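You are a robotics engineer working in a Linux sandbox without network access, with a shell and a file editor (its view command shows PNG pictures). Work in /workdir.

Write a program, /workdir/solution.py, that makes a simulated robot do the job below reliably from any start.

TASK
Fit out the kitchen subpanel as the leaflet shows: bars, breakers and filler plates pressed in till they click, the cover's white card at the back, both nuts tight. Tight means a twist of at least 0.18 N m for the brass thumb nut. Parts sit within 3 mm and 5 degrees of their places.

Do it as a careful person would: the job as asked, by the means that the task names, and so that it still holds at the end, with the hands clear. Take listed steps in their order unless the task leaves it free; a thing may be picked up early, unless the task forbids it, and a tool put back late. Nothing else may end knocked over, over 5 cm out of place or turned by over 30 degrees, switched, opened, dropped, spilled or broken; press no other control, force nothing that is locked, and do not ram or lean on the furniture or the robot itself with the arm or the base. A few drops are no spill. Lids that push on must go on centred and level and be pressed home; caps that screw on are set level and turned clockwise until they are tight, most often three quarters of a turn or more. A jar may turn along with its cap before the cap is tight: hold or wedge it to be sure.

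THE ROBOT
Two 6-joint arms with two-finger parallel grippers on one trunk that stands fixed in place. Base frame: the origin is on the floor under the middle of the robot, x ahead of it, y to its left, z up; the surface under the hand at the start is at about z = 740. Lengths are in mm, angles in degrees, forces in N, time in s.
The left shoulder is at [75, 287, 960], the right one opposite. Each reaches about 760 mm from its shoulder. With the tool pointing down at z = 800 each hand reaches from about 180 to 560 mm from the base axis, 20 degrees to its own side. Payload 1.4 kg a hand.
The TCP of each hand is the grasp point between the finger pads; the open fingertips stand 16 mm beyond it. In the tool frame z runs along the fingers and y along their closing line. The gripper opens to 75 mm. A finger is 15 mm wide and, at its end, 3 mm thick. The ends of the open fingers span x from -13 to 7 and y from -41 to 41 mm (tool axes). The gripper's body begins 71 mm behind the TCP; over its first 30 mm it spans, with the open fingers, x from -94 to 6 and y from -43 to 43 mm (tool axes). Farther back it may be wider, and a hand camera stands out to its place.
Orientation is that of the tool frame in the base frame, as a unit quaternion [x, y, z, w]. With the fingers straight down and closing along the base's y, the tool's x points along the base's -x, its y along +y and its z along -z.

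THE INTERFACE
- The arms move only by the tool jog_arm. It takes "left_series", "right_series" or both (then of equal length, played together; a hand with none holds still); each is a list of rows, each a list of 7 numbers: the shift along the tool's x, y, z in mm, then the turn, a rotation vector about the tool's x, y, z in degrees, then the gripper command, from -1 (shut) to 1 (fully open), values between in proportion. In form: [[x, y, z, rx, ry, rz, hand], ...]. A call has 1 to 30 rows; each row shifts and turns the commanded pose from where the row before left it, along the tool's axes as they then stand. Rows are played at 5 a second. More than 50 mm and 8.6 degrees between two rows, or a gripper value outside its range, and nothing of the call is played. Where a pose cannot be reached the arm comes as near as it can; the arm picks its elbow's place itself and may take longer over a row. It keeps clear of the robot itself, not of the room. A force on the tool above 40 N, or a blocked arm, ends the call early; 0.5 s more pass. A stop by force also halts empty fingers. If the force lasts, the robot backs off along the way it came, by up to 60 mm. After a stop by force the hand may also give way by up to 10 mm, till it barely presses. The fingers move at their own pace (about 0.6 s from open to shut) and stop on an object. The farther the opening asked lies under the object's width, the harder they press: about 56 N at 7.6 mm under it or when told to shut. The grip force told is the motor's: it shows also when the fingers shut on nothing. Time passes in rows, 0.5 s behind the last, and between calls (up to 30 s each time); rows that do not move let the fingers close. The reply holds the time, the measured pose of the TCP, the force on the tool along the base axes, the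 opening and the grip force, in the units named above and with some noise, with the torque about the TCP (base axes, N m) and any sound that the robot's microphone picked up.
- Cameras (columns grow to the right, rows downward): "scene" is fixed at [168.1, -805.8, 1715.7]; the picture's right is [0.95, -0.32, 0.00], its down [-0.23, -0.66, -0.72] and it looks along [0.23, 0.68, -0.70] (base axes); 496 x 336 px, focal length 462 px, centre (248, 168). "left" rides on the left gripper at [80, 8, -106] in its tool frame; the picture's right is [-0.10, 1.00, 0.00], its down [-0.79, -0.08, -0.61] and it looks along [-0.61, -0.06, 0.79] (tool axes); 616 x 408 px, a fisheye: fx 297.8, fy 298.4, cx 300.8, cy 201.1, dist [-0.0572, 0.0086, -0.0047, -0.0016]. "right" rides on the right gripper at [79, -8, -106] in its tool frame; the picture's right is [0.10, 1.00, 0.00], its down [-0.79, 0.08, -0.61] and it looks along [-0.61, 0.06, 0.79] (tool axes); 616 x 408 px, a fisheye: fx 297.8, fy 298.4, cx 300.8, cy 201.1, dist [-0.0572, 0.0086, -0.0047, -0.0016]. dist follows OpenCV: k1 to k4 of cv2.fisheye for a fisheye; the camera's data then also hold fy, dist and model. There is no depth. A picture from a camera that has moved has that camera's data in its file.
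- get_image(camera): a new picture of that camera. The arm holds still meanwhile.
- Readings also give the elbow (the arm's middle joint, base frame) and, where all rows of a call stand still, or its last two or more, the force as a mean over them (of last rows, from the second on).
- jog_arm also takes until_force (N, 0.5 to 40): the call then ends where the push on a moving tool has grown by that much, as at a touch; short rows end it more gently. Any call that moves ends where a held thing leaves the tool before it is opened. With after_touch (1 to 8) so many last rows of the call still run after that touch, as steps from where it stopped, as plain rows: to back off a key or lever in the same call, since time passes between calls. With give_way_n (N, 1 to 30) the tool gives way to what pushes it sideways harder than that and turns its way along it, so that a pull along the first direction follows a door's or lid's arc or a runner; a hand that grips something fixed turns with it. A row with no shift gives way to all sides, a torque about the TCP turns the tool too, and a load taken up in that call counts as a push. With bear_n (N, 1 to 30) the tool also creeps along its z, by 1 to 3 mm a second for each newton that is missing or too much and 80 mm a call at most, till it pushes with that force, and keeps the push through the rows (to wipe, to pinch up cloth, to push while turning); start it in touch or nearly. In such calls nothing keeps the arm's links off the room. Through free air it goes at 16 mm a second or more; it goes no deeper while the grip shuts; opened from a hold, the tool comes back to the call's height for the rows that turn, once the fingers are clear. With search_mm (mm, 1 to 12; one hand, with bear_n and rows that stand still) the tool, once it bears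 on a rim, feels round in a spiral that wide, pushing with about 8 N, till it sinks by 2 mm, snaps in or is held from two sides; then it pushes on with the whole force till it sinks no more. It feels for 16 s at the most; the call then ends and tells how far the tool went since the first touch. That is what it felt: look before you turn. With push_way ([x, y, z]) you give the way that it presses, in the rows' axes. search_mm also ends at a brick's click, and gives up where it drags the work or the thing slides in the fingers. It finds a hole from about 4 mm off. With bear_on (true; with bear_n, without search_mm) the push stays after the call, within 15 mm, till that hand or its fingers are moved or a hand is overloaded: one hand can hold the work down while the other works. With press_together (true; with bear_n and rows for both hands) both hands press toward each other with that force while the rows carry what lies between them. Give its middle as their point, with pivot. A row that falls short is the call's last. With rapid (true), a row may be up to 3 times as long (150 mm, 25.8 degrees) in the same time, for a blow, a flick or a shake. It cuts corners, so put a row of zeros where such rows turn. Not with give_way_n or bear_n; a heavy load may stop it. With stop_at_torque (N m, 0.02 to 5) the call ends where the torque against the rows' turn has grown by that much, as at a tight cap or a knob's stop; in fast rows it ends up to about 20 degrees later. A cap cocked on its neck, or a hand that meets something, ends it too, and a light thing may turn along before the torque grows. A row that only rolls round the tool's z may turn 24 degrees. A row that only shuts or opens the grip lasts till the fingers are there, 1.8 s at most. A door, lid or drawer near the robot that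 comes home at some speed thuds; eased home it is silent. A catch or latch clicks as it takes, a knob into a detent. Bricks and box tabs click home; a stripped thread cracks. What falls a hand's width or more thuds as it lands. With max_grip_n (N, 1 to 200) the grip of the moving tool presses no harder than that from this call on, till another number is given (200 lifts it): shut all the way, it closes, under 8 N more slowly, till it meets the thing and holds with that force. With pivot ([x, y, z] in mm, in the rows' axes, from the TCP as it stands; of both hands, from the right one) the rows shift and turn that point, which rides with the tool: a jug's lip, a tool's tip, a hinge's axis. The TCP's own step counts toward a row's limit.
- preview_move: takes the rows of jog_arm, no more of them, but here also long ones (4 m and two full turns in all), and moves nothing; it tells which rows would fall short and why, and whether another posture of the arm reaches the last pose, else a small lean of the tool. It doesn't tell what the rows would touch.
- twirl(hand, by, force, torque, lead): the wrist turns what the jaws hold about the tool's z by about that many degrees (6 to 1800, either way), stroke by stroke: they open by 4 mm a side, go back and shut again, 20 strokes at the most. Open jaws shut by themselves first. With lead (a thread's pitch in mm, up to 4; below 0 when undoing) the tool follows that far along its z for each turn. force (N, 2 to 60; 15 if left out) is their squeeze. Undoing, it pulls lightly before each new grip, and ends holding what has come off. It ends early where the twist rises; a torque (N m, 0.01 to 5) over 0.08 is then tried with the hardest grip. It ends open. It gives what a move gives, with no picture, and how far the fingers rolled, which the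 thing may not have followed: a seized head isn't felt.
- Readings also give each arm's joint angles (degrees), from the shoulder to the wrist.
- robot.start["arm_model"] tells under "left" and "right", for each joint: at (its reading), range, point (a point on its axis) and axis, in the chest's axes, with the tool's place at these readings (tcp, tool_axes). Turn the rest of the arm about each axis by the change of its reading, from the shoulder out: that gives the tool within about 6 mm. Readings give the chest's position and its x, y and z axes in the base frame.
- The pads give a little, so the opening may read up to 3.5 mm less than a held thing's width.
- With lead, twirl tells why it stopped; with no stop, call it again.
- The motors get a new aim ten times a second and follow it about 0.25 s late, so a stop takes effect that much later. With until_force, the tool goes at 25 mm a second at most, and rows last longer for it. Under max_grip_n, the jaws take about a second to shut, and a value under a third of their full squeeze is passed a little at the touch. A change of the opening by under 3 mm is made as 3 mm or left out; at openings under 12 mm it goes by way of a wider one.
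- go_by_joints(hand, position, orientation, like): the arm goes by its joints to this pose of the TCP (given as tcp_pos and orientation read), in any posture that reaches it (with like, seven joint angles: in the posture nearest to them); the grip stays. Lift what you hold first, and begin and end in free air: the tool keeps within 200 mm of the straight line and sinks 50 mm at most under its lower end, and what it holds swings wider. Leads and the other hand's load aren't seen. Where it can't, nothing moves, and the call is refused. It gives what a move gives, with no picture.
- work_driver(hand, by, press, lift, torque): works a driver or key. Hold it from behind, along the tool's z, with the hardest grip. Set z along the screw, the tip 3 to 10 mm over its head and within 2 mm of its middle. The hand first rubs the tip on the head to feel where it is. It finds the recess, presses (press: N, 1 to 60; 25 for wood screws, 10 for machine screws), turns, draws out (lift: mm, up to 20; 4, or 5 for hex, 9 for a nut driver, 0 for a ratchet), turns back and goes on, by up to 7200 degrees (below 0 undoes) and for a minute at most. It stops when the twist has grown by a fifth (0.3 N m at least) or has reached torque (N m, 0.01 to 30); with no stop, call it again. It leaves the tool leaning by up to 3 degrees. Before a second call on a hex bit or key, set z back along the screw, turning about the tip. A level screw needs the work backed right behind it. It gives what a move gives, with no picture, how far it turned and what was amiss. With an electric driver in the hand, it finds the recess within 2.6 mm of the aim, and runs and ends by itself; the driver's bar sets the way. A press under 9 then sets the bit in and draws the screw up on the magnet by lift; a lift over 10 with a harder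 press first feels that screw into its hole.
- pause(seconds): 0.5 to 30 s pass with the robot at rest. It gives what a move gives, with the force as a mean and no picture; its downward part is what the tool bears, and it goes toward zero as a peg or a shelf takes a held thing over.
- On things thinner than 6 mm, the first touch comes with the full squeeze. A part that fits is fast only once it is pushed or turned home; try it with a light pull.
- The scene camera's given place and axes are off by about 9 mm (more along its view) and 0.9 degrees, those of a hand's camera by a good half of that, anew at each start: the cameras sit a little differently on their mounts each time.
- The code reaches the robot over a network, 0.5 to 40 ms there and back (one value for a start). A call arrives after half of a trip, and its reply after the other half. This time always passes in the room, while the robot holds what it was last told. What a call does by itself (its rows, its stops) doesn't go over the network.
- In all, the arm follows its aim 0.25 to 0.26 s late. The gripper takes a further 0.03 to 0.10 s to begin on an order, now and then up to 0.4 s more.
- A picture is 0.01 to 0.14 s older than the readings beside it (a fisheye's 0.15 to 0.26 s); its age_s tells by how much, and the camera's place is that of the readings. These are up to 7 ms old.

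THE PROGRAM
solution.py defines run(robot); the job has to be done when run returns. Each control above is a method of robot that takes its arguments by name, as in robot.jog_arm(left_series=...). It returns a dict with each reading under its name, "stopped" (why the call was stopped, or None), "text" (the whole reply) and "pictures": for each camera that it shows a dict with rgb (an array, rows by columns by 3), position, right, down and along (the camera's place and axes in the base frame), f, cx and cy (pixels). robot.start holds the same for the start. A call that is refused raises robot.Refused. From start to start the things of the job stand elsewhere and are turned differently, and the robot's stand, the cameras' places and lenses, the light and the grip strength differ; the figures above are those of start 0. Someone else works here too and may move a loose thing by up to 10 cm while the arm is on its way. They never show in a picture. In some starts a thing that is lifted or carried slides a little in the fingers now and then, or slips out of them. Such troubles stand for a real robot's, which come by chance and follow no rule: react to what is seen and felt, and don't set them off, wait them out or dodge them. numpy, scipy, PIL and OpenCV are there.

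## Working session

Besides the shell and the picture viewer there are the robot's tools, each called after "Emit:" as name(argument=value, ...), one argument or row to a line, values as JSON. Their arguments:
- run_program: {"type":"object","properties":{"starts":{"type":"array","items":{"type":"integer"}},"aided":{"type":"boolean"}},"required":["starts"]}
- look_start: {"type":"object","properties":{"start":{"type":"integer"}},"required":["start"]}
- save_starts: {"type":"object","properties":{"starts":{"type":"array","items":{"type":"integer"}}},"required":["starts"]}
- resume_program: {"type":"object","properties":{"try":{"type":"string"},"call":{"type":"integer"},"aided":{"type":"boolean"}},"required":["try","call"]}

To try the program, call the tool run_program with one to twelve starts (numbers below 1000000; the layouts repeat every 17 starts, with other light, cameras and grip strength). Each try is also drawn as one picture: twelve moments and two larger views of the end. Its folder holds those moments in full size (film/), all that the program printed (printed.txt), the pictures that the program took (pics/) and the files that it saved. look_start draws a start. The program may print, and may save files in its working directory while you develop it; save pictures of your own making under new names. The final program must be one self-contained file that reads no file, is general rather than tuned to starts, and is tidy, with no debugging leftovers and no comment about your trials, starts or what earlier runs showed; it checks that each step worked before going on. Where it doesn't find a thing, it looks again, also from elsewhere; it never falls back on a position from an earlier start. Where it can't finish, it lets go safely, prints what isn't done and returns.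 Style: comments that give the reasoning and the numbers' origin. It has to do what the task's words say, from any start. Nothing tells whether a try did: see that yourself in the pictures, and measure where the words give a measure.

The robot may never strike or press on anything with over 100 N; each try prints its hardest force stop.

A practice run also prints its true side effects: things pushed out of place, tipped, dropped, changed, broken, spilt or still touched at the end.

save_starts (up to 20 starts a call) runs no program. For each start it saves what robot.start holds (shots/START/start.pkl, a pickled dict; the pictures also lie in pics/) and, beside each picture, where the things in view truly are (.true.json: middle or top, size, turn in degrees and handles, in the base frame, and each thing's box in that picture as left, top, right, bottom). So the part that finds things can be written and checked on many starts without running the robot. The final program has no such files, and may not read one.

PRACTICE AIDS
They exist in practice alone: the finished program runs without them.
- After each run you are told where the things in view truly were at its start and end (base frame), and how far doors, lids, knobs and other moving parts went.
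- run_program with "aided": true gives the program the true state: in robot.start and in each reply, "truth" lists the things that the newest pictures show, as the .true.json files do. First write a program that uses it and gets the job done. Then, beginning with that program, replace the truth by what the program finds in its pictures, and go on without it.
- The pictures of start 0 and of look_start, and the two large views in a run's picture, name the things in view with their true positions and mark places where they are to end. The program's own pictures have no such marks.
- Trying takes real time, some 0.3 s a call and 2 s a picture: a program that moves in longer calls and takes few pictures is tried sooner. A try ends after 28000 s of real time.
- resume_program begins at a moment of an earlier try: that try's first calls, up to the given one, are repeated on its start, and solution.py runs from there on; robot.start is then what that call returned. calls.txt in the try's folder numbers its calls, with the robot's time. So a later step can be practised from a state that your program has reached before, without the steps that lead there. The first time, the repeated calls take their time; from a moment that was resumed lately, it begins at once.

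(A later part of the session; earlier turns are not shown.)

```bash
cd /workdir; cat src/45_search.py src/70_world.py
```

```text
# ---------------------------------------------------------------------------------------------
# Finding a thing anywhere: guess many poses, and keep the one whose colours explain the most
# ---------------------------------------------------------------------------------------------


@functools.cache
class Dots:
    """About so many points on a shape's outside. Small patches of a colour tell the most, so they get more."""

    WAYS = carry(turn(Z, 137.5 * np.arange(200)) @ turn(Y, np.degrees(np.arccos(np.linspace(1, -1, 200)))), (0, 0, 1))

    def __init__(self, shape, count):
        materials, corners, normals = (np.array(column) for column in zip(*shape.faces))
        areas = np.linalg.norm(np.cross(corners[:, 1] - corners[:, 0], corners[:, 2] - corners[:, 0]), axis=1) / 2
        face = np.searchsorted(np.cumsum(areas) / areas.sum(), (np.arange(12000) + 0.5) / 12000)
        points = np.einsum("nk,nki->ni", np.random.default_rng(0).dirichlet((1, 1, 1), len(face)), corners[face])
        outside = (shape.distance(points + 0.02 * normals[face]) > 0) & (materials[face] != ANY)
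        points, normals, materials = points[outside], normals[face[outside]], materials[face[outside]]
        # Of these many, take again and again the one that is farthest from all taken; it stands for those nearest to it.
        density = np.bincount(materials)[materials, None] ** -0.2
        places = np.float32(np.c_[np.c_[points, normals * shape.radius / np.sqrt(count) * 3] * density, 1000 * materials])
        kept, apart, nearest = [], np.full(len(places), np.inf), np.zeros(len(places), int)
        for number in range(count):
            kept.append(apart.argmax())
            squares = np.einsum("ni,ni->n", *[places - places[kept[-1]]] * 2)
            nearest[squares < apart], apart = number, np.minimum(apart, squares)
        share = np.bincount(nearest)
        middles = np.transpose([np.bincount(nearest, column) / share for column in points.T])
        middles -= normals[kept] * np.sum((middles - points[kept]) * normals[kept], 1, keepdims=True)
        self.points, self.normals, self.materials = np.float32(middles), np.float32(normals[kept]), materials[kept]
        self.areas, self.middle = np.float32(share * areas.sum() / len(face)), shape.middle
        self.open = np.ones((len(self.WAYS), len(kept)), np.float32)  # for a camera 350 mm away in each of the ways
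        for row, camera in zip(self.open, shape.middle + 350 * self.WAYS):
            front = np.sum((camera - self.points) * self.normals, 1) > 0
            rays = self.points[front] - camera
            row[front] = shape.cast(camera, unit(rays))[0] > np.linalg.norm(rays, axis=1) - 0.5

    def unhidden(self, cameras):
        """How far each dot is clear of the shape's other parts, for cameras at these places in its frame."""
        weights = np.maximum(np.float32(unit(cameras - self.middle) @ self.WAYS.T) - 0.965, 0)  # ways within 15 degrees
        used = weights.any(0)
        return cv2.gemm(weights[:, used] / weights.sum(1, keepdims=True), self.open[used], 1, None, 0)


class Evidence:
    """What a view shows of a kind of thing, beyond the bare wood and the bodies that are placed already."""

    POOR = -3.5  # all scores below this count alike: the pixel shows something else

    def __init__(self, view, bodies, kind):
        self.view, self.pose = view, view.pose
        rows, columns = view.clear.shape
        bodies = [Body(body.shape, inverse(self.pose) @ body.pose) for body in bodies] + view.fingers()
        depth, index, material, _ = cast(np.zeros(3), view.grid, bodies)
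        material[(index < 0) | (material == PLY)] = WOOD
        depth, material = (cv2.resize(np.float32(values).reshape(rows // 2, -1), (columns, rows), interpolation=cv2.INTER_NEAREST)
                           for values in (depth, material))
        self.depth, self.backdrop = view.clear * depth, np.full((rows, columns), self.POOR, np.float32)
        for stuff in (WOOD, PLY, *np.unique(material[::2, ::2]).astype(int)):
            near = cv2.dilate(np.uint8(material == (WOOD if stuff == PLY else stuff)), np.ones((3, 3), np.uint8)) > 0
            self.backdrop[near] = np.maximum(self.backdrop[near], view.scores[near, stuff])
        for key in () if kind.large else kind.keys:  # patches of its colour far larger than itself are floor or furniture
            window, open_ = [int(4 * kind.shape.radius * view.focal[0] / max(self.pose[Z, 3] - TABLE, 100))] * 2, self.depth > 150
            excess = np.maximum(view.scores[..., key] - self.backdrop, 0) * open_
            self.backdrop += np.minimum(excess, 1.5 * cv2.blur(excess, window) / (cv2.blur(np.float32(open_), window) + 0.05))

    def gains(self, points, materials):
        """How much better these materials at these points (camera frame) fit than the backdrop; which of them show."""
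        rows, columns = self.view.cells(self.view.project(points))
        shown = self.depth[rows, columns] > np.sqrt(np.einsum("...i,...i", points, points)) - 4
        scores = np.maximum(np.float32(self.view.scores[rows, columns, materials]), self.POOR)
        return shown * (scores - self.backdrop[rows, columns]), shown

    def worth(self, poses, dots):
        """For each pose of a shape, the gains summed over the pixels that it covers, and their number."""
        poses = np.float32(inverse(self.pose) @ poses)
        points = carry(poses, dots.points)
        cameras = inverse(poses)[:, :3, 3]
        facing = np.maximum(cameras @ dots.normals.T - np.sum(dots.points * dots.normals, 1), 0)
        pixels = facing * dots.areas * dots.unhidden(cameras) * self.view.focal[0] ** 2
        pixels /= np.einsum("kni,kni->kn", points, points) ** 1.5
        gains, shown = self.gains(points, dots.materials)
        return np.array([(gains * pixels).sum(1), (shown * pixels).sum(1)])


def worth(evidence, poses, dots):
    return sum(piece.worth(poses, dots) for piece in evidence)


def in_work_area(points):
    """Ahead of the robot's own table, and no farther from it than the leaflet stands."""
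    return (points[..., X] > 170) & (points[..., X] < 900) & (np.abs(points[..., Y]) < 850)


def guesses(evidence, kind, key, floors, count=2000):
    """Poses at rest on one of these floors that put a spot of a key colour on a pixel of that colour."""
    random, dots = np.random.default_rng(0), Dots(kind.shape, 400)
    spots, normals = dots.points[dots.materials == key], dots.normals[dots.materials == key]
    cameras, rays = [], []
    for piece in evidence:
        score = piece.view.scores[..., key]
        rows, columns = np.nonzero((score > -1) & (score > piece.backdrop + 1) & (piece.depth > 0))
        rays.append(piece.view.rays(np.c_[columns, rows]) @ piece.pose[:3, :3].T)
        cameras.append(np.tile(piece.pose[:3, 3], (len(rows), 1)))
    cameras, rays = np.vstack(cameras), np.vstack(rays)
    usable = np.flatnonzero((rays[:, Z] < -0.2) & in_work_area(cameras + rays * (TABLE + 20 - cameras[:, Z:]) / rays[:, Z:]))
    if not len(usable):
        return np.zeros((0, 4, 4))
    pixel, spot, rest = (random.choice(among, 20 * count) for among in (usable, len(spots), len(kind.rests)))
    cameras, rays, poses = cameras[pixel], rays[pixel], turn(Z, random.uniform(0, 360, 20 * count)) @ kind.rests[rest]
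    spots, normals = (np.einsum("nij,nj->ni", poses[:, :3, :3], values[spot]) for values in (spots, normals))
    heights = spots[:, Z] + poses[:, Z, 3] + random.choice(floors, 20 * count)
    points = cameras + rays * ((heights - cameras[:, Z]) / rays[:, Z])[:, None]
    poses[:, :3, 3] = points - spots
    # The spot has to face the camera, and the other views should show its colour at that point too.
    agree = sum(piece.gains(carry(inverse(piece.pose), points), key)[0] for piece in evidence)
    agree = np.where((np.sum(normals * rays, 1) < 0) & in_work_area(points), agree, -np.inf)
    return poses[np.argsort(-agree * random.uniform(0.3, 1, len(agree)))[:count]]


def climb(evidence, shape, pose, cover, dots=400, trials=80, rounds=6):
    """The pose that explains the most, within about this covariance, by sampling ever closer round the best."""
    random, root = np.random.default_rng(0), np.linalg.cholesky(cover)
    centre, scatter = np.zeros(6), np.eye(6)
    for _ in range(rounds):
        steps = centre + random.standard_normal((trials, 6)) @ scatter.T
        gain, pixels = worth(evidence, pose @ nudge(steps @ root.T, shape.middle), Dots(shape, dots))
        best = steps[np.argsort(0.004 * pixels.mean() * np.sum(steps**2, 1) - gain)[: trials // 7]] - centre
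        # Scatter is taken round the old centre, so that it stays wide along the way that it is going.
        centre, scatter = centre + best.mean(0), np.linalg.cholesky(0.8 * best.T @ best / len(best) + 0.2 * scatter @ scatter.T)
    return pose @ nudge(root @ centre, shape.middle)


def ranked(evidence, kind, poses, dots):
    """The poses and their gains, the best first. The less a pose looks like lying still, the more it has to explain."""
    poses = np.array(poses)
    gains = worth(evidence, poses, Dots(kind.shape, dots))[0]
    gains -= np.abs(gains) * (kind.lean(poses) / 110) ** 2
    return poses[np.argsort(-gains)], -np.sort(-gains)


def unlike(kind, poses, most):
    """Indices of the first so many poses that differ clearly from all before them."""
    left, picked = np.arange(len(poses)), []
    while len(left) and len(picked) < most:
        picked.append(left[0])
        left = left[~kind.alike(poses[left], poses[left[0]])]
    return picked


def nearest_views(evidence, shape, pose, most=6):
    pixels = np.array([piece.worth(pose[None], Dots(shape, 120))[1, 0] for piece in evidence])
    return [evidence[k] for k in np.argsort(-pixels)[: np.clip(np.count_nonzero(pixels), 1, most)]]


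def candidates(evidence, kind, poses):
    """Breed from these poses; gives the few that explain nearly the most, with their gains."""
    random, shape, root = np.random.default_rng(0), kind.shape, np.linalg.cholesky(kind.slack)
    poses = ranked(evidence, kind, poses, 120)[0]
    for scale in (1.2, 1.0, 0.8, 0.6):
        parents = poses[unlike(kind, poses, 16)]
        poses = parents[:, None] @ nudge(random.standard_normal((len(parents), 24, 6)) @ root.T * scale, shape.middle)
        # A box looks much the same after a quarter or half turn, so the best is tried in all such ways.
        poses = ranked(evidence, kind, [*parents, *poses.reshape(-1, 4, 4), *parents[0] @ kind.turns], 120)[0]
    poses, gains = ranked(evidence, kind, poses[unlike(kind, poses, 8)], 400)
    poses = [climb(nearest_views(evidence, shape, pose), shape, pose, kind.slack / 2)
             for pose in poses[gains >= gains[0] - abs(gains[0]) / 3][:5]]
    best = ranked(evidence, kind, poses, 1200)[0][0]
    poses, gains = ranked(evidence, kind, [*poses, *best @ kind.turns], 1200)
    return [(poses[k], gains[k]) for k in unlike(kind, poses, 5) if gains[k] >= gains[0] - abs(gains[0]) / 7]


# ---------------------------------------------------------------------------------------------
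# The work place
# ---------------------------------------------------------------------------------------------


class Kind:
    """A sort of thing: its solids, the colours that give it away, the turns onto its other stable faces,
    the turns round its z that leave it the same, and trim that is seen but that fingers don't feel."""

    def __init__(self, solids, keys, tips=(), sameness=(0,), trim=()):
        self.shape, self.keys, self.sameness = Shape([*solids, *trim]), keys, turn(Z, sameness)
        self.core = Shape(solids) if trim else self.shape
        self.rests = np.array([shift(z=-carry(tip, self.shape.corners)[:, Z].min()) @ tip for tip in (np.eye(4), *tips)])
        self.all_rests = (self.rests[:, None] @ self.sameness).reshape(-1, 4, 4)
        self.large = self.shape.radius > 100
        # Large things lie flat on the bench; small ones may lean on the carrier or on each other.
        self.slack = spread([20, 20, 0.5], [0.1, 0.1, 8]) if self.large else spread(4, 9)
        turns = turn(Z, [180]) if self.large else make_pose(Rotation.create_group("O").as_matrix(), np.zeros((24, 3)))
        self.turns = shift(*self.shape.middle) @ turns @ shift(*-self.shape.middle)

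    def lean(self, poses):
        """By how many degrees poses are off the nearest way in which it can lie on flat ground."""
        return np.degrees(np.arccos(np.clip((poses[..., Z, :3] @ self.all_rests[:, Z, :3].T).max(-1), -1, 1)))

    def alike(self, poses, other):
        """Which of the poses are within a quarter of its size and 25 degrees of another."""
        close = np.linalg.norm(carry(poses, self.shape.middle) - carry(other, self.shape.middle), axis=-1) < self.shape.radius / 2
        traces = np.einsum("...ij,kij->...k", poses[..., :3, :3], (other @ self.sameness)[:, :3, :3])
        return close & (traces.max(-1) > 1 + 2 * np.cos(np.radians(25)))


BREAKERS = {"red": RED, "blue": BLUE, "green": GREEN, "yellow": YELLOW, "black": BLACK}
KINDS = {
    "enclosure": Kind(enclosure_solids(), [GREY]),
    "cover": Kind(cover_solids(), [WHITE]),
    "leaflet": Kind(leaflet_solids(), [WHITE]),
    **{f"{name} breaker": Kind(breaker_solids(colour, 2 if colour == BLACK else 1), [colour],
                               [*turn(Y, [90, -90]), *turn(X, [90, -90])]) for name, colour in BREAKERS.items()},
    "carrier": Kind(carrier_solids(), [PLY]),
    "neutral bar": Kind(bar_solids(WHITE, STEEL, 56), [WHITE, STEEL], turn(X, [90]), (0, 180), bar_screws(56, 8)),
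    "ground bar": Kind(bar_solids(GREEN, COPPER, 40), [GREEN], turn(X, [90]), (0, 180), bar_screws(40, 6)),
    "filler": Kind(filler_solids(), [WHITE], turn(Y, [90, 180]), (0, 180)),
    "nut": Kind(nut_solids(), [BRASS], turn(Y, [53, 90, 180]), np.arange(0, 360, 15)),  # at 53 it rests on collar and head
}
COUNTS = {"red breaker": 2, "blue breaker": 2, "filler": 2, "nut": 2}


GOOD_MATCH = 0.45  # true poses match 0.6 to 0.8 of their edges, chance ones under 0.4
Trial = collections.namedtuple("Trial", "match size belief")


class World:
    """The arms and the things, kept up to date from the pictures."""

    def __init__(self, robot):
        self.robot, self.belief = robot, Belief()
        self.arms = {side: Arm(robot, side, self.belief) for side in SIDES}
        self.things = [Thing(self.belief, name, kind) for name, kind in KINDS.items() for _ in range(COUNTS.get(name, 1))]
        self.lost, self.view = set(self.things), None  # things that have to be looked for; the latest picture
        self.enclosure, self.cover, self.carrier = (self.named(name)[0] for name in ("enclosure", "cover", "carrier"))

    @property
    def panel(self):
        """The enclosure; once the cover is on and hides it, the cover stands for both."""
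        return self.enclosure.root

    def named(self, name):
        return [thing for thing in self.things if thing.name.endswith(name)]

    def known(self, but=None):
        """The things that have been seen, though some may have been moved since."""
        return [thing for thing in self.things if thing.local is not None and thing is not but]

    def found(self, but=None):
        return [thing for thing in self.known(but) if thing.root not in self.lost]

    def evidence(self, thing, views):
        return [Evidence(view, [other for other in self.found(thing) if other.root is not thing], thing.kind) for view in views]

    def fit(self, view, thing, pose, cover):
        camera = inverse(view.pose)
        others = [Body(other.shape, camera @ other.pose) for other in self.known(thing)
                  if other.root not in self.lost or other.root is thing]
        return Fit(view, Body(thing.shape, camera @ pose), others + view.fingers(), cover + spread(0.1, 0.05))

    def take_in(self, view, things=None):
        """Correct the belief by all things that the view shows, the largest in the picture first."""
        view.arm.recall(view.read)
        fits, camera = {}, view.pose[:3, 3]
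        for thing in sorted(things or self.found(), key=lambda t: np.linalg.norm(t.middle - camera) / t.shape.radius):
            self.belief.loosen(thing, spread(0.05, np.degrees(0.05 / thing.shape.radius)))  # the models' own error
            cover, distance = self.belief.doubt(thing.rows_from(view.arm)), np.linalg.norm(thing.middle - camera)
            starts = [(thing.pose, cover)]
            if thing.kind.large and np.sqrt(np.trace(cover[:3, :3])) > distance / 60:
                # With over 5 px of doubt an edge may be taken for its neighbour, so the colours have a say too.
                climbed = climb(self.evidence(thing, [view]), thing.shape, thing.pose, 2 * cover, 1200, 140, 12)
                narrow = np.linalg.inv(np.linalg.inv(cover) + np.linalg.inv(spread(4, 1.5)))
                starts += [(climbed, cover), (climbed, narrow), (thing.pose, narrow)]
            fit, pose = max(((self.fit(view, thing, *start), start[0]) for start in starts), key=lambda pair: pair[0].match)
            fits[thing], start = fit, step_of(inverse(thing.pose) @ pose, thing.shape.middle)
            least = 0.5 if len(starts) > 1 else 0.3 if thing.parent is view.arm else 0.38  # a held part lies in shade
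            if fit.size > 12 and fit.match > least and fit.surprise < 60:
                self.belief.update(thing.rows_from(view.arm), fit.information, fit.pull + fit.information @ start)
        return fits

    def take_bearings(self, view):
        """After a long move the camera may be so far off that one edge is taken for the next. All things at once tell."""
        about, camera = view.pose[:3, 3], inverse(view.pose)
        bodies = {thing: Body(thing.shape, camera @ thing.pose) for thing in self.found()}
        rows = self.enclosure.twist_rows(about) - view.arm.twist_rows(about)
        if np.trace(self.belief.doubt(rows)[:3, :3]) < 1:
            return
        edges = {thing: Edges(view, body, [other for other in bodies.values() if other is not body] + view.fingers(), 120)
                 for thing, body in bodies.items() if thing.root.parent is None}
        edges = {thing: some for thing, some in edges.items() if len(some.trust)}
        if sum(some.trust.sum() for some in edges.values()) > 40:
            jacobian = np.vstack([some.jacobian @ np.linalg.inv(thing.twist_map(about)) for thing, some in edges.items()])
            trust, scans = np.hstack([some.trust for some in edges.values()]), [some.scan(24) for some in edges.values()]
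            step = search_step(jacobian, trust, scans[0][0], np.vstack([scan[1] for scan in scans]), 3 * self.belief.doubt(rows))
            information = jacobian.T @ (jacobian * trust[:, None]) * 4 / trust.sum()  # it counts as four points good to a pixel
            self.belief.update(rows, information, information @ step)

    def glance(self, arm):
        """Take a picture in; gives the fit of each thing."""
        view, held = arm.picture(), arm.held
        self.view = view
        self.take_bearings(view)
        if held:
            # Every picture shows a held part from the same side and so has the same small bias, which must not add up.
            if held.as_gripped is not None:
                held.put(held.as_gripped, arm, held.sliding(0.9))
            if self.follow(held):
                held.as_gripped = None
        fits = self.take_in(view)
        if held and held.as_gripped is None:
            held.as_gripped = held.local
        return fits

    def look(self, arm, reach=280):
        """Glance. Of the things within reach, follow those that have shifted and note those that are gone."""
        before, fits = self.belief.snapshot(), self.glance(arm)
        resting = [fit for thing, fit in fits.items() if thing.root.parent is None]
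        if sum(fit.size * (fit.match - 0.4) for fit in resting) < -2:
            # When nothing fits, the camera is at fault: the arm still swayed, or it is farther off than usual.
            self.belief.restore(before)
            arm.wait(3)
            arm.doubt_more()
            fits = self.glance(arm)
        view = self.view
        for thing in self.known():
            if thing.parent is None and np.linalg.norm(thing.middle - view.pose[:3, 3]) < reach + thing.shape.radius / 2:
                fit = fits.get(thing) or self.fit(view, thing, thing.pose, thing.sliding(0.5))
                if fit.size > 20 and fit.match < 0.45 and self.follow(thing):
                    fits.update(self.take_in(view, [other for other in self.known() if other.root is thing]))
                    fit = fits[thing]
                if fit.size > 20 and fit.match < (0.15 if thing is self.carrier else 0.3):  # plywood on wood hardly shows
                    self.lost.add(thing)
                elif fit.size > 20 and fit.match > 0.55:
                    self.lost.discard(thing)
        return fits

    def follow(self, thing):
        """Adopt a pose some mm away if that matches the latest picture clearly better."""
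        tight, poses, lead = self.fit(self.view, thing, thing.pose, thing.sliding(0.8)), [thing.pose], 0.08
        if thing.parent is self.view.arm:  # it may have slid between the pads by the 5 mm from one of its edges to the next
            slides = shift([4, -4, 0, 0], 0, [0, 0, 4, -4])
            poses, lead = [thing.pose, *thing.parent.pose @ slides @ thing.local], 0.04
        fits = [(self.fit(self.view, thing, pose, thing.sliding(4 if pose is poses[0] else 1.5)), pose) for pose in poses]
        wide, pose = max(fits, key=lambda pair: pair[0].match * (pair[0].size > tight.size / 2))
        if wide.match < max(tight.match + lead + 4 / (wide.size + 1), 0.42 + lead) or wide.size <= tight.size / 2:
            return False
        thing.correct(step_of(inverse(thing.pose) @ pose @ nudge(wide.step, thing.shape.middle), thing.shape.middle))
        self.belief.loosen(thing, thing.sliding(2))
        return True

    def trial(self, thing, pose, views, wide):
        """Suppose a thing to be at a pose and take in the views: how well its edges match, and the belief after that."""
        before, present = self.belief.snapshot(), [(arm, arm.read) for arm in self.arms.values()]
        thing.put(pose if thing.parent is None else inverse(thing.parent.pose) @ pose, thing.parent, wide)
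        fits = [self.take_in(view, [thing])[thing] for view in views]
        for arm, read in present:
            arm.recall(read)
        after = self.belief.snapshot()
        self.belief.restore(before)
        size = sum(fit.size for fit in fits)
        return Trial(sum(fit.match * fit.size for fit in fits) / (size + 20), size, after)

    def choose(self, thing, options, views, wide):
        """Adopt the pose whose edges match best, with some regard for its colours' gain, if it matches well enough."""
        trials = [self.trial(thing, pose, views, wide) for pose, _ in options]
        most = max(gain for _, gain in options)
        merits = [trial.match + gain / most + 0.04 * (pose[Z, Z] > 0.95) for trial, (pose, gain) in zip(trials, options)]
        best = trials[np.argmax(merits)]
        if most <= 0 or best.match < GOOD_MATCH:
            return False
        self.belief.restore(best.belief)
        self.lost.discard(thing)
        thing.as_gripped = None
        self.settle(thing)
        return True

    def ground(self, thing):
        """The height of what lies under a thing's middle."""
        depth = cast(thing.middle, np.array([[0, 0, -1.0]]), [other for other in self.found() if other.root is not thing])[0]
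        return max(thing.middle[Z] - depth[0], TABLE)

    def settle(self, thing):
        """If a loose thing seems to lie flat on what is under it, or on the carrier's board, then it does so exactly."""
        doubt, rest = np.diag(self.belief.doubt(thing.twist_rows(thing.middle))) ** 0.5, thing.nearest_rest()
        lean = np.abs(thing.pose[:2, :3] @ rest[Z, :3]) / (3 * doubt[[4, 3]] + 1.3 / thing.shape.radius)
        for floor in (self.ground(thing), TABLE + BOARD) if thing.parent is None and lean.max() < 1 else ():
            if abs(floor + carry(rest, thing.shape.middle)[Z] - thing.middle[Z]) < 3 * doubt[Z] + 2:
                return thing.lay(rest, floor)

    def locate(self, thing, views, floors=(TABLE, TABLE + BOARD)):
        """Find a thing anywhere in these views."""
        kind, evidence = thing.kind, self.evidence(thing, views)
        if kind.large:
            floors = [TABLE + RIM * (thing is self.panel is self.cover)]
        poses = np.vstack([guesses(evidence, kind, key, floors) for key in kind.keys])
        for _ in range(3):
            if not len(poses):
                break
            options = candidates(evidence, kind, poses)
            if kind.large and thing.local is not None:  # it looks much the same either way round, but a shove doesn't turn it so
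                options = [(pose if pose[:3, X] @ thing.pose[:3, X] > 0 else pose @ kind.turns[0], gain) for pose, gain in options]
            near = [piece.view for piece in nearest_views(evidence, kind.shape, options[0][0], 7)]
            if self.choose(thing, options, near, kind.slack / 4):
                return True
            middle = carry(options[0][0], kind.shape.middle)
            poses = poses[np.linalg.norm(carry(poses, kind.shape.middle) - middle, axis=1) > kind.shape.radius]
        return False

    def reconsider(self, thing):
        """Seen from close by, is it perhaps turned otherwise than was thought? Edges and colours must both say so."""
        kind, pose, views = thing.kind, thing.pose, [self.view]
        evidence = self.evidence(thing, views)
        options = candidates(evidence, kind, np.array([pose, *pose @ kind.turns]))
        gain = ranked(evidence, kind, [pose], 1200)[1][0]
        kept = self.trial(thing, pose, views, thing.sliding(0.8) + spread(0.3, 0.3))
        rivals = [self.trial(thing, rival, views, kind.slack / 16) for rival, more in options
                  if more > gain + abs(gain) / 10 and (kept.match < GOOD_MATCH or not kind.alike(rival, pose))]
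        best = max(rivals, key=lambda trial: trial.match, default=kept)
        lead = 0.05 if thing.as_gripped is None else 0.15  # what a hand has carried is known well
        if best.match > max(kept.match + lead, GOOD_MATCH) and best.size > kept.size / 2:
            self.belief.restore(best.belief)
            self.lost.discard(thing)

    def locate_first(self, views):
        """Find the enclosure while the cameras may still be 5 degrees off, so that no two views agree on its place."""
        thing, options = self.enclosure, []
        for view in views:
            evidence = self.evidence(thing, [view])
            poses = guesses(evidence, thing.kind, GREY, [TABLE])
            if len(poses):
                options.append((*candidates(evidence, thing.kind, poses)[0], view))
        trials, doubts = [], self.belief.cover.copy()
        for pose, _, first in sorted(options, key=lambda option: -option[1])[:3]:
            views = sorted(views, key=lambda view: np.abs(view.angles - first.angles).sum() + 999 * (view.arm is not first.arm))
            trials.append((self.trial(thing, pose, views, 2 * thing.kind.slack), views))
        best, views = max(trials, key=lambda pair: pair[0].match)
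        # Once more from the best estimates but with the first doubts, so that no early mistake lingers.
        self.belief.restore((doubts, best.belief[1]))
        best = self.trial(thing, shift(*thing.pose[:2, 3], TABLE) @ turn(Z, heading(thing.pose[:3, X])), views, 2 * thing.kind.slack)
        if best.match > GOOD_MATCH:
            self.belief.restore(best.belief)
            self.lost.discard(thing)

    def locate_carrier(self, views):
        """The carrier is hardly told from the bench by colour, but the breakers that stand on it mark its cells."""
        standing = [thing.pose for thing in self.named("breaker") if thing not in self.lost and thing.pose[Z, Z] > 0.97]
        options = []
        for pose, cell, way in itertools.product(standing, CELLS, (90, -90)):
            pose = shift(*pose[:2, 3], TABLE) @ turn(Z, heading(pose[:3, X]) + way) @ shift(*-cell)
            apart = np.linalg.norm(carry(inverse(pose), np.array(standing)[:, :3, 3])[:, None, :2] - CELLS, axis=2)
            options.append((pose, 20 + np.exp(-((apart.min(1) / 8) ** 2)).sum()))
        options.sort(key=lambda option: -option[1])
        options = [(pose, gain) for k, (pose, gain) in enumerate(options)
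                   if gain > options[0][1] - 1.2 and all(gap(pose, other)[0] > 15 for other, _ in options[:k])]
        return bool(options) and self.choose(self.carrier, options[:8], views, spread([5, 5, 0.3], [0.05, 0.05, 1.5]))
```

```bash
cd /workdir; cat src/85_handle.py
```

```text
# ---------------------------------------------------------------------------------------------
# Moving about, looking for things, taking and leaving them
# ---------------------------------------------------------------------------------------------

CRUISE = 850.0  # the lowest point of hand and load travels this high; the tallest parts stand up to 822
# The left hand's views of the bench, mirrored for the right: heading and distance from the shoulder, roll, lean.
SURVEY = [(-45, 330, 0, 5), (-35, 370, 80, 20), (-20, 420, 0, -20), (-10, 300, 0, 5), (-15, 370, -80, 20),
          (20, 370, 80, 20), (30, 330, 0, 5)]


def posture(arm, direction, distance, roll=0, lean=0, height=0):
    side = SIDES[arm.side]
    return arm.base @ turn(Z, side * direction) @ shift(distance, 0, height) @ turn(Z, side * roll) @ turn(Y, lean) @ DOWN


class Handler(World):
    def __init__(self, robot):
        super().__init__(robot)
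        self.active = set(self.arms.values())  # the arms that are not parked
        self.sought = set()  # lost things that have been looked for in vain

    # ----- free moves

    def raised(self, arm, tool):
        return arm.drawn_in(shift(z=max(CRUISE - carry(tool, arm.outline())[:, Z].min(), 0)) @ tool)

    def rise(self, arm):
        top = self.raised(arm, arm.pose)
        lift = top[Z, 3] - arm.pose[Z, 3]
        if lift > 12:
            arm.follow([shift(z=0.4 * lift) @ arm.pose, top])

    def swing(self, arm, tool):
        """Go up, and over to above this pose, by the first of ever wider detours that is clear."""
        self.rise(arm)
        terrain, outline = Terrain([thing for thing in self.known() if thing.root is not arm.held]), arm.outline()[::3]
        ends, routes = [arm.pose, self.raised(arm, tool)], []
        for up, back in ((0, 0), (50, 0), (40, 70), (100, 70), (60, 140), (60, -60)):
            vias = [shift(*back * unit(arm.base[:2, 3] - end[:2, 3]), up) @ end for end in ends if up]
            angles = arm.swing_angles(vias + ends[1:], 25 if arm.held is self.cover else 44)
            clear = terrain.clearance(carry(arm.rough_poses(angles), outline), terrain.WIDE)
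            routes.append((min(clear.min() - min(clear[0], clear[-1], 20) + 5, 0), angles))
            if routes[-1][0] == 0:
                break
        path = tool_pose(arm.base, max(routes, key=lambda route: route[0])[1])
        arm.play([*path[1:], *4 * [path[-1]]])  # after a long swing the arm needs a second to settle

    def park(self, arm):
        if arm in self.active:
            self.swing(arm, posture(arm, 30, 260))
            self.active.discard(arm)

    def travel(self, arm, tool):
        for other in self.active - {arm}:
            self.park(other)
        self.active.add(arm)
        self.swing(arm, tool)

    # ----- finding things

    def tour(self, arm, scatter=0.0):
        views, random = [], np.random.default_rng(round(10 * scatter))
        for values in SURVEY[:: -1 if arm not in self.active else 1]:
            self.travel(arm, posture(arm, *values + scatter * random.uniform(-1, 1, 4) * (10, 30, 25, 10), -40 * scatter))
            views.append(arm.picture())
        return views

    def survey(self):
        """Look over the whole bench with both hands, and again from other places while anything is missing."""
        for scatter in (0, 0.7, 1):
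            views = []
            for arm in self.arms.values():
                if not arm.held:
                    views += self.tour(arm, scatter)
                    if arm.mount is arm.given_mount:
                        arm.find_mount(views[-4:])
            if self.enclosure.local is None:
                self.locate_first(views)
            for thing in self.things:
                if thing in self.lost and self.enclosure.local is not None:
                    self.find_in(thing, views)
            if not self.lost - {self.carrier, *self.named("leaflet")} and (scatter or not self.lost):
                break
        self.sought = set(self.lost)

    def find_in(self, thing, views):
        if thing is self.carrier and self.locate_carrier(views):
            return True
        floors = (0, BOARD) if thing.local is None else (0, BOARD, BOARD, RIM)  # what was dropped may lie on the panel
        return self.locate(thing, views, TABLE + np.array(floors))

    def views_of(self, point):
        """Three views of a place from about 300 mm. A loaded hand keeps its bearing, so as not to swing the load."""
        arm, views = self.nearest_arm(point), []
        out = point - arm.base[:3, 3]
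        if arm.held:
            tools = [turn(Z, angle) @ inverse(arm.base) @ self.raised(arm, arm.pose) for angle in (0, 10, -10)]
            tools = [shift(z=50) @ arm.base @ tool for tool in tools]
        else:
            lean = np.clip((np.linalg.norm(out[:2]) - 480) / 7, 0, 30)
            tools = turn(Z, heading(out)) @ turn(Y, -lean) @ turn(Z, [-60, 0, 60]) @ DOWN
            tools = shift(*point[:2], TABLE) @ tools @ shift(40, 0, -180)
        for tool in tools:
            self.travel(arm, tool)
            self.look(arm, 400)
            views.append(self.view)
        return views

    def nearest_arm(self, point):
        return min(self.arms.values(), key=lambda arm: (not arm.held, np.linalg.norm(point - arm.base[:3, 3])))

    def recover(self):
        """Find what has newly been lost: near where it was last, else anywhere on the bench."""
        self.sought &= self.lost
        for thing in self.known():
            if thing in self.lost - self.sought:
                views = self.views_of(thing.middle)
                for other in self.known():
                    if other in self.lost:
                        self.find_in(other, views)
        if self.lost - self.sought - {self.carrier, *self.named("leaflet")}:
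            self.survey()
        self.sought = set(self.lost)

    def check(self, arm, needed):
        """Look, and give up the present step if the thing that it needs has been moved."""
        self.look(arm)
        if needed in self.lost:
            raise Setback(f"the {needed.name} isn't where it was")

    # ----- taking and leaving

    def descend(self, arm, tool, clear, needed=None):
        """From above down to the pose that the function gives for a height of 0. The aim is mended where all is clear."""
        for height in clear + np.array([8, 4, 0]):
            arm.line(tool(height))
            self.check(arm, needed)
            if np.linalg.norm((arm.pose - tool(height))[:2, 3]) < 3:
                break
        arm.line(tool(5))
        arm.line(tool(0))
        if arm.home_in(tool(0), 1.6, 2) > (12 if arm.held else 5):  # a part may be left a little off, or let drop
            raise Setback("the hand didn't get down")

    def take(self, thing, hop):
        """Pick the thing up. Gives False, with nothing touched, if a close look shows that the plan has to change."""
        arm, planned = hop.arm, thing.pose
        self.rise(arm)
        arm.set_opening(hop.opening, wait=False)
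        self.travel(arm, planned @ hop.approach)
        self.belief.loosen(thing, thing.sliding(1.0))
        self.look(arm)
        if not thing.kind.large:
            self.reconsider(thing)
            self.settle(thing)
        if self.lost - self.sought or np.greater(gap(planned @ hop.approach, thing.pose @ hop.approach), (6, 8)).any():
            return False
        depth = carry(thing.pose, thing.shape.corners)[:, Z].max() - carry(thing.pose @ hop.approach, (0, 0, FINGER_TIP))[Z]
        # A leaning hand keeps back till the last 7 mm, lest a fingertip land on a shoulder of the part.
        back = -(thing.pose @ hop.approach)[:2, Z]
        self.descend(arm, lambda height: shift(*min(height, 7) * back, height) @ thing.pose @ hop.approach, depth + 6, thing)
        # Closing, the pads centre the part and lay it along them; in their own plane it stays as it was.
        step = step_of(inverse(arm.pose) @ thing.pose @ hop.grasp, (0, 0, 10)) * (1, 0, 1, 0, 1, 0)
        skew = gap(hop.grasp, hop.approach)[1]
        arm.set_opening(0, FULL_GRIP if thing.kind.large else LIGHT_GRIP)
        width = arm.opening
        if width < 4 or abs(width + 0.3 - hop.width) > 5 + skew / 5:
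            self.belief.loosen(thing, thing.sliding(3))
            arm.set_opening(hop.opening)
            raise Setback(f"the fingers closed to {width:.0f} mm on the {thing.name}, not {hop.width:.0f}")
        arm.held, arm.taken_at, thing.as_gripped = thing, arm.pose, None
        thing.put(nudge(step, (0, 0, 10)) @ inverse(hop.grasp), arm, spread(skew / 6, skew / 4))
        self.belief.loosen(thing, thing.sliding(2 if thing.kind.large else 0.9))
        self.rise(arm)
        self.look(arm)
        if skew > 5 or self.fit(self.view, thing, thing.pose, thing.sliding(0.5)).match < 0.35:
            self.reconsider(thing)
            thing.as_gripped = thing.local
        return True

    def let_go(self, arm, parent=None):
        thing, arm.held = arm.held, None
        thing.hand_over(parent, spread(1, np.degrees(1.5 / thing.shape.radius)))
        if parent is None:  # it falls onto its nearest stable face, and its middle swings aside as it does
            rest = thing.nearest_rest()
            swing = 8 * np.linalg.norm(thing.pose[:2, :3] @ rest[Z, :3])
            self.belief.loosen(thing, thing.doubt_in(shift(*thing.middle), spread([swing, swing, 100], [20, 20, 0])))
            thing.lay(rest, self.ground(thing))
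            self.belief.loosen(thing, spread(0.7, np.degrees(1 / thing.shape.radius)))
        arm.set_opening(arm.opening + GAPE)

    def ride_down(self, arm):
        """A held bar stands on the edge of one end. The other rides down on the lower finger as the fingers open,
        and slides off it as the hand tips forward and backs away."""
        thing, grasp, pose = arm.held, inverse(arm.held.local), arm.held.pose
        raised, lower, slope = np.sign(pose[Z, X]), -np.sign(arm.pose[Z, Y]), np.degrees(np.arcsin(pose[Z, X]))
        end = raised * thing.shape.high[X]
        flat = shift(*carry(pose, (-end, 0, 0))) @ turn(Z, heading(pose[:3, X])) @ shift(end)
        tip = carry(grasp, (0, lower * arm.opening / 2, FINGER_TIP))
        hand = shift(*-tip) @ grasp @ shift(y=lower * (arm.opening - 50) / 2)  # as seen from the lower fingertip
        arm.held = None
        thing.hand_over(None, 0)
        thing.put(flat, None, thing.sliding(4))
        arm.set_opening(50, wait=False)
        tools = np.array([flat @ shift(*tip + (raised * back, 0, 4)) @ turn(Y, -slope - raised * tipped) @ hand
                          for back, tipped in ((0, 0), (22, 25))])
        room = Terrain(self.known(thing)).clearance(carry(tools, arm.outline()), Terrain.TIGHT)
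        arm.follow(list(shift(z=np.maximum(-room, 0)) @ tools), 10)

    def set_down(self, arm, spot):
        thing = arm.held
        self.travel(arm, spot @ inverse(thing.local))
        self.look(arm)
        self.descend(arm, lambda height: shift(z=height - 1) @ spot @ inverse(thing.local), 16)
        arm.ease()
        if thing.kind.lean(spot) > 20:
            self.ride_down(arm)
        else:
            self.let_go(arm)
        arm.line(arm.pose @ shift(z=-20))
        self.rise(arm)
        self.look(arm)
        if thing in self.lost and not thing.kind.large:
            self.reconsider(thing)
        self.settle(thing)

    def put_back(self, arm):
        """Leave the held part where it was taken. Should it have turned in the hand, the soft arm gives way."""
        if arm.held:
            self.travel(arm, arm.taken_at)
            arm.line(shift(z=25) @ arm.taken_at)
            arm.follow([shift(z=-2) @ arm.taken_at], 6, may_stop=True)
            arm.ease()
            self.lost.add(arm.held)
            self.let_go(arm)
            self.rise(arm)

    # ----- carrying on after setbacks

    def note(self, setback):
        print(f"Setback: {setback}")
        for arm in self.arms.values():
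            if arm.held and arm.opening < 4:
                self.lost.add(arm.held)
                self.insist(self.let_go, arm, tries=1)

    def insist(self, action, *arguments, tries=3):
        for _ in range(tries):
            try:
                return action(*arguments)
            except Setback as setback:
                self.note(setback)

    def persist(self, step, patience):
        """Repeat a step till it tells that it is done, or till it has met so many setbacks; then empty the hands."""
        failures = collections.Counter()
        for _ in range(30):
            try:
                if self.panel in self.lost or not any(arm.held for arm in self.arms.values()):
                    self.recover()
                if self.panel in self.lost:
                    self.sought.discard(self.panel)
                    patience -= 3
                    raise Setback("the panel isn't found")
                if step(failures):
                    return True
            except Setback as setback:
                self.note(setback)
                patience -= 1
                if patience < 0:
                    break
        for arm in self.arms.values():
            self.insist(self.put_back, arm)
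        return False
```

```bash
cd /workdir; cat src/90_job.py
```

```text
# ---------------------------------------------------------------------------------------------
# The job
# ---------------------------------------------------------------------------------------------

# A part's place in the enclosure's frame, and heights over it (mm): where the part is clear of its
# neighbours, where it is 4 mm clear of its own pins, stab or studs, and where it rests once it has found them.
Seat = collections.namedtuple("Seat", "name pose clear hover rests clicks")
COVER_TOP = RIM + 2.5
BREAKER_SLOTS = {1.5: "black", 3: "red", 4: "red", 5: "yellow", 7: "blue", 8: "green", 9: "blue"}  # as the leaflet shows
FILLER_SLOTS = (6, 10)
NUT_RESTS = 5.5  # height at which a nut meets its stud's thread, whose pitch is 1 mm


def leaflet_steps(way):
    """The seats, step by step; way (1 or -1) is the direction in which the row of breakers grows."""
    def slot(number, height):
        return shift((number - 5.5) * SLOT_PITCH, 0, height)

    return [
        [Seat("neutral bar", shift(0, 66, 4), 26, 12, 1.3, True), Seat("ground bar", shift(0, -66, 4), 26, 12, 1.3, True)],
        [Seat(BREAKER_SLOTS[number] + " breaker", slot(number, 8.5), 72, 13, 1.3, True)
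         for number in sorted(BREAKER_SLOTS)[::way]],
        [Seat("cover", shift(z=RIM), 34, 20, 0, False)],
        [Seat("nut", shift(*k * STUD, COVER_TOP), 31, 17, NUT_RESTS, False) for k in (-1, 1)],
        [Seat("filler", slot(number, COVER_TOP - 7), 32, 18, 1.3, True) for number in FILLER_SLOTS],
    ]


class Fitter(Handler):
    def offset(self, thing, place):
        """How far a part's foot is at the most to the side of its place in the enclosure, and how high its middle is over it."""
        foot = np.vstack([thing.shape.middle, thing.shape.corners[thing.shape.corners[:, Z] < 0.5]])
        off = carry(inverse(self.enclosure.pose) @ thing.pose, foot) - carry(place, foot)
        return np.linalg.norm(off[1:, :2], axis=1).max(), off[0, Z]

    def over(self, arm, place, height, aside=0):
        """The tool's pose that holds the part so high over its place."""
        return self.enclosure.pose @ shift(aside, 0, height) @ place @ inverse(arm.held.local)

    def line_up(self, arm, place, hover):
        """Come down in stairs, correcting at each: friction lets a small move land true only while the arm keeps sinking."""
        for slack in np.linspace(1.3, 2.4, 12):  # the parts' lead-ins take 2 mm
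            height = self.offset(arm.held, place)[1]
            if height < hover + 1:
                height = hover + 22
                arm.line(self.over(arm, place, height))
            height = np.clip(height - 4, hover - 1, hover + 9)
            arm.line(self.over(arm, place, height))
            self.check(arm, self.panel)
            aside, height = self.offset(arm.held, place)
            # The cover's holes have no lead-in, so it mustn't drift on the last stretch.
            if aside < slack and (height < hover + 2.5 or arm.held is not self.cover):
                return

    def insert(self, arm, seat, place):
        """Set the held part on its seat. A light push lets its lead-in find the way; only then comes the firm one."""
        thing, hover = arm.held, seat.hover
        # Breakers stand 1.4 mm apart. One comes down 4 mm away from its neighbour; between two, it is lined up over them.
        apart = [other.local[X, 3] - place[X, 3] for other in self.named("breaker") if other.parent is self.enclosure]
        sides = [np.sign(x) for x in apart if abs(x) < 30 and seat.name.endswith("breaker")]
        aside, hover = -4 * sum(sides), 62 if len(sides) == 2 else seat.hover
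        self.travel(arm, self.over(arm, place, seat.clear, aside))
        self.check(arm, self.panel)
        if seat.name == "nut":  # being round, it would swivel in a light grip as it touches down
            arm.set_opening(0, FULL_GRIP)
        arm.line(self.over(arm, place, seat.clear, aside))
        self.check(arm, self.panel)
        if aside:
            arm.home_in(self.over(arm, place, seat.clear - 4, aside), 2.5, 1)
            arm.line(self.over(arm, place, hover + 12, aside))
            self.check(arm, self.panel)
        arm.clicked = False
        # What is seen may be a millimetre off, so further tries aim a little to each side.
        for x, y in ((0, 0), (0, 0), (1.3, 0), (-1.3, 0), (0, 1.3), (0, -1.3)):
            aim = shift(x, y) @ place
            self.line_up(arm, aim, hover)
            arm.follow([self.over(arm, aim, seat.rests - 10)], 5)  # 10 mm too deep makes a push of about 4 N
            self.belief.loosen(self.panel, self.panel.sliding(0.3))
            self.check(arm, self.panel)
            aside, height = self.offset(thing, place)
            arm.ease()
            # Clips take up to 25 N. A part that is two degrees aslant doesn't click, so the second push rocks it.
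            for force, rock in ((24, 0), (30, 2.5)):
                if seat.clicks and not arm.clicked and aside < 4 and height < seat.rests + 6:
                    arm.press(force, rock)
                    self.belief.loosen(self.panel, self.panel.sliding(force / 30))
            if seat.name == "filler" and not arm.clicked and self.offset(thing, place)[1] < seat.rests + 1.2:
                self.check(arm, self.panel)
                if np.less(self.offset(thing, place), (2.5, seat.rests + 1.2)).all():
                    self.let_go(arm, self.enclosure)
                    self.thumb(arm, place @ shift(y=-4, z=thing.shape.high[Z]))
            if not arm.held or (arm.clicked if seat.clicks else aside < 4 and height < seat.rests + 4):
                return self.leave_seated(arm, thing, seat, place)
            arm.line(shift(z=hover + 18 - height) @ arm.pose)
        return False

    def thumb(self, arm, spot):
        """Press on a spot of the panel with the shut fingertips. Out of the grip, a part is free to lie down flat."""
        tips = np.array(list(itertools.product(FINGER[0, 1:3], (-2.7, 2.7), [FINGER_TIP]))) @ arm.pose[:3, :3].T
        lowest = np.average(tips, 0, np.exp(tips[:, Z].min() - tips[:, Z]))
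        hand = make_pose(arm.pose[:3, :3], -lowest)

        def tool(height):
            return shift(*carry(self.enclosure.pose @ spot, (0, 0, height))) @ hand

        arm.line(tool(30))
        arm.set_opening(0)
        for force in (24, 32):
            if not arm.clicked:
                arm.line(tool(24))
                for height in (16, 12):  # the breakers' handles stand 10 mm higher
                    self.check(arm, self.panel)
                    arm.line(tool(height))
                arm.follow([tool(-6)], 5)
                arm.ease()
                arm.press(force, 0)

    def leave_seated(self, arm, thing, seat, place):
        """Let go and look. A click vouches for a part; any other counts as loose again unless it is seen to sit."""
        if arm.held:
            self.let_go(arm, self.enclosure)
        place = place @ shift(z=0 if seat.clicks else seat.rests)
        thing.put(place, self.enclosure, spread(0.4, np.degrees(0.5 / thing.shape.radius)))
        arm.line(shift(z=30) @ arm.pose)
        self.rise(arm)
        fit = self.look(arm)[thing]
        if not arm.clicked if seat.clicks else fit.size > 20 and fit.match < 0.35:
            thing.hand_over(None, thing.sliding(3))
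            self.lost.add(thing)
        return True

    def longest_stroke(self, nut):
        """The arm, and the tool's poses round a nut (in the enclosure's frame), that turn it the farthest clockwise."""
        terrain, yaws, options = Terrain(self.known(nut)), np.arange(360, 0, -7.5), []
        table = grasps("nut")
        for grasp in table.pose[(table.family == 0) & (table.pose[:, Z, Z] < -0.6)]:
            tools = shift(*nut.local[:2, 3], COVER_TOP) @ turn(Z, yaws) @ grasp
            free = terrain.crowding(self.enclosure.pose @ tools, np.full(len(yaws), 25.2), np.full(len(yaws), 25.2 + GAPE), 3) < np.inf
            for arm in self.arms.values():
                fine = free & (strain(arm, self.enclosure.pose @ tools, NUT_RESTS, 2.5) < np.inf)
                runs = np.cumprod([np.roll(fine, -k) for k in range(len(yaws) - 1)], 0).sum(0)
                options.append((runs.max() + 10 * -grasp[Z, Z] - grasp[Z, 3] / 3, arm, np.roll(tools, -runs.argmax(), 0)[:runs.max()]))
        _, arm, tools = max(options, key=lambda option: option[0] if len(option[2]) > 3 else -99)
        if len(tools) <= 3:
            raise Setback("a stud is out of reach")
        return arm, tools[:28]

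    def tighten(self, nut):
        """Turn it stroke by stroke till it is down on the cover and the twist has grown to 0.3 N m."""
        arm, stroke = self.longest_stroke(nut)

        def tools(lift=0):
            return list(self.enclosure.pose @ shift(z=lift + max(nut.local[Z, 3] - COVER_TOP, 0)) @ stroke)

        self.rise(arm)
        arm.set_opening(25 + GAPE, wait=False)
        self.travel(arm, tools()[0])
        self.check(arm, self.panel)
        self.descend(arm, lambda height: tools(height)[0], 18, self.panel)
        stops = 0
        for _ in range(int(3600 / (7.5 * (len(stroke) - 1))) + 4):  # six turns bring it down; ten are allowed
            arm.set_opening(0)
            if abs(arm.opening - 24.7) > 3:
                arm.set_opening(25 + GAPE)
                raise Setback("the fingers didn't close on the nut as expected")
            stops = 0 if arm.follow(tools()[1:], may_stop=True, stop_at_torque=0.3) else stops + 1
            arm.set_opening(25 + GAPE)
            reached = np.argmin([gap(arm.pose, tool)[1] for tool in tools()])
            nut.local = shift(z=-min(7.5 * reached / 360, max(nut.local[Z, 3] - COVER_TOP, 0))) @ nut.local
            self.belief.loosen(nut, spread([0, 0, 0.3], 0))
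            self.belief.loosen(self.panel, self.panel.sliding(0.5))
            self.check(arm, self.panel)
            # One stop may be a snag. Tight is what stops the next stroke too, within its first 60 degrees.
            if stops > 1 and reached <= 8 and nut.local[Z, 3] < COVER_TOP + 2:
                return
            arm.follow(tools()[reached::-1])
            arm.home_in(tools()[0], 2, 1)
        raise Setback("the nut doesn't get tight")

    def next_hop(self, thing, seat, failures):
        router = Router(self, thing, failures)
        hop = router.hop_to_seat(self.enclosure.pose @ seat.pose @ thing.kind.sameness, seat.clear - 14)
        if hop is None and thing.name.endswith("bar") and thing.pose[Z, Z] < 0.5:
            hop = router.hop_upright()
        return hop

    def advance(self, thing, hop, seat, failures):
        """Do the next half of a hop: take the part, or bring it. A grasp that fails gets dearer for the next plan."""
        arm = hop.arm
        if thing.parent is None:
            failures[arm, hop.family] += 1
            failures[arm, hop.family] -= 1 if not self.take(thing, hop) else 0.7
            failures[arm, -1] = 0
        elif hop.final:
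            places = seat.pose @ thing.kind.sameness
            if not self.insert(arm, seat, min(places, key=lambda place: gap(self.enclosure.pose @ place, hop.target)[1])):
                failures[arm, -1] = 1
                raise Setback("it doesn't go home")
        else:
            self.set_down(arm, hop.target)

    def choose_part(self, seat, failures):
        """The part for a seat, with its next hop: the one in hand, else the nearest loose one that can be brought."""
        held = [arm.held for arm in self.arms.values() if arm.held]
        loose = [thing for thing in self.named(seat.name) if thing.parent is None and thing not in self.lost]
        for thing in held or sorted(loose, key=lambda thing: np.linalg.norm(thing.middle - self.enclosure.middle)):
            if thing.name == seat.name and (hop := self.next_hop(thing, seat, failures)):
                return thing, hop
        failures["plan"] += 1
        for thing in held:
            self.put_back(thing.parent)
        for thing in () if held else loose:  # perhaps it was misjudged from afar
            self.lost.add(thing)
            self.find_in(thing, self.views_of(thing.middle))
        if not loose + held and failures["plan"] == 1:
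            self.survey()
        raise Setback(f"no way to bring a {seat.name} to its place")

    def occupant(self, seat):
        return next((thing for thing in self.named(seat.name) if thing.parent is self.enclosure
                     and np.linalg.norm((thing.local - seat.pose)[:2, 3]) < 9), None)

    def install(self, seat, failures):
        """One step toward getting the seat its part; tells whether that is done."""
        if not self.occupant(seat):
            self.advance(*self.choose_part(seat, failures), seat, failures)
        thing = self.occupant(seat)
        if thing and seat.name == "nut":
            self.tighten(thing)
        if thing is self.cover:
            thing.hand_over(None, 0)
            self.enclosure.hand_over(thing, 0)
        return thing is not None

    def within_easy_reach(self, seat):
        """Whether some grasp gets a part to the seat with the hand leaning 30 degrees at most, and the joints with room."""
        goals = self.enclosure.pose @ seat.pose @ KINDS[seat.name].sameness[:2]
        tools = (goals[:, None] @ grasps(seat.name).pose).reshape(-1, 4, 4)
        return any(np.isfinite(strain(arm, tools[tools[:, Z, Z] < -0.86], seat.clear, 3)).any() for arm in self.arms.values())

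    def draw_near(self, seats, failures):
        """If a seat is far off, hook the shut fingers behind a wall of the open enclosure and pull it up to 45 mm nearer."""
        enclosure, arm = self.enclosure, self.nearest_arm(self.enclosure.middle)
        if self.panel is not enclosure or failures["pull"] > 1 or all(map(self.within_easy_reach, seats)):
            return True
        around, terrain = Terrain([other for other in self.known() if other.root is not enclosure]), Terrain(self.known())
        outward, foot = unit((enclosure.middle - arm.base[:3, 3])[:2]), carry(enclosure.pose, skin(enclosure.shape))
        # The fingers' flat front starts 6 mm from the wall and reaches 25 mm below its rim.
        hooks = turn(Z, [0, 90, 180, 270]) @ shift(14 - enclosure.shape.high[[X, Y, X, Y]], 0, RIM - 25 + FINGER_TIP) @ DOWN
        for hook, length in itertools.product(sorted(hooks, key=lambda hook: (enclosure.pose @ hook)[:2, X] @ outward), (45, 35, 25, 15)):
            tools, way = enclosure.pose @ hook @ shift([0, length + 6]), (enclosure.pose @ hook)[:3, X] * (1, 1, 0)
            if (way[:2] @ outward < -0.4 and around.clearance(foot + length * way, around.ROOMY) > -2
                    and strain(arm, tools).max() + terrain.crowding(tools[:1], np.zeros(1), np.zeros(1))[0] < np.inf):
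                break
        else:
            return True
        failures["pull"] += 1
        self.rise(arm)
        arm.set_opening(0, wait=False)
        self.travel(arm, tools[0])
        self.check(arm, enclosure)
        self.descend(arm, lambda height: shift(z=height) @ enclosure.pose @ hook, 32, enclosure)
        arm.follow([enclosure.pose @ hook @ shift(length + 6)], 5)
        arm.ease()
        pulled = (arm.pose - enclosure.pose @ hook)[:3, 3] @ way - 6
        enclosure.local = shift(*max(pulled, 0) * way) @ enclosure.local
        self.belief.loosen(enclosure, enclosure.sliding(5))
        arm.line(shift(z=40) @ enclosure.pose @ hook)
        self.rise(arm)
        self.look(arm)
        arm.set_opening(75)
        return False

    def shut_in(self, thing):
        """Whether the panel, once its cover is on, would keep both hands from a loose thing that lies close behind it."""
        if thing in self.lost or np.abs(carry(inverse(self.enclosure.pose), thing.middle)[:2]).max() > 300:
            return False
        router = Router(self, thing, collections.Counter())
        router.terrain = Terrain([Body(self.cover.shape, self.enclosure.pose @ shift(z=RIM + 5))])
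        return np.isinf(router.costs_at(thing.pose, router.margins, 15)).all()

    def fetch(self, thing, failures):
        """One step toward bringing out a thing that would be shut in; tells whether that is done."""
        if thing.parent is None and not self.shut_in(thing):
            return True
        hop = Router(self, thing, failures).hop_into_the_open()
        if hop is None:
            raise Setback(f"no way to fetch the {thing.name}")
        self.advance(thing, hop, None, failures)
        return False

    def work(self):
        """Gives the seats that are left empty. Within a step the order is free, so a part that is hemmed in may wait."""
        self.insist(self.survey)
        if self.enclosure in self.lost:
            return sum(leaflet_steps(1), [])
        for thing in self.named("nut") + self.named("filler"):
            self.persist(functools.partial(self.fetch, thing), 3)
        outward = self.enclosure.middle - self.nearest_arm(self.enclosure.middle).base[:3, 3]
        steps = leaflet_steps(1 if outward[:2] @ self.enclosure.pose[:2, X] > 0 else -1)
        while steps:
            for patience in (3, 6):
                self.persist(functools.partial(self.draw_near, sum(steps, [])), 1)
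                steps[0] = [seat for seat in steps[0] if not self.persist(functools.partial(self.install, seat), patience)]
            if steps[0]:
                break
            steps.pop(0)
        return sum(steps, [])


def run(robot):
    fitter = Fitter(robot)
    missing = fitter.work()
    for arm in fitter.arms.values():
        fitter.insist(fitter.park, arm)
    print("Not done: " + ", ".join(seat.name for seat in missing) if missing else "The subpanel is fitted out.")
```

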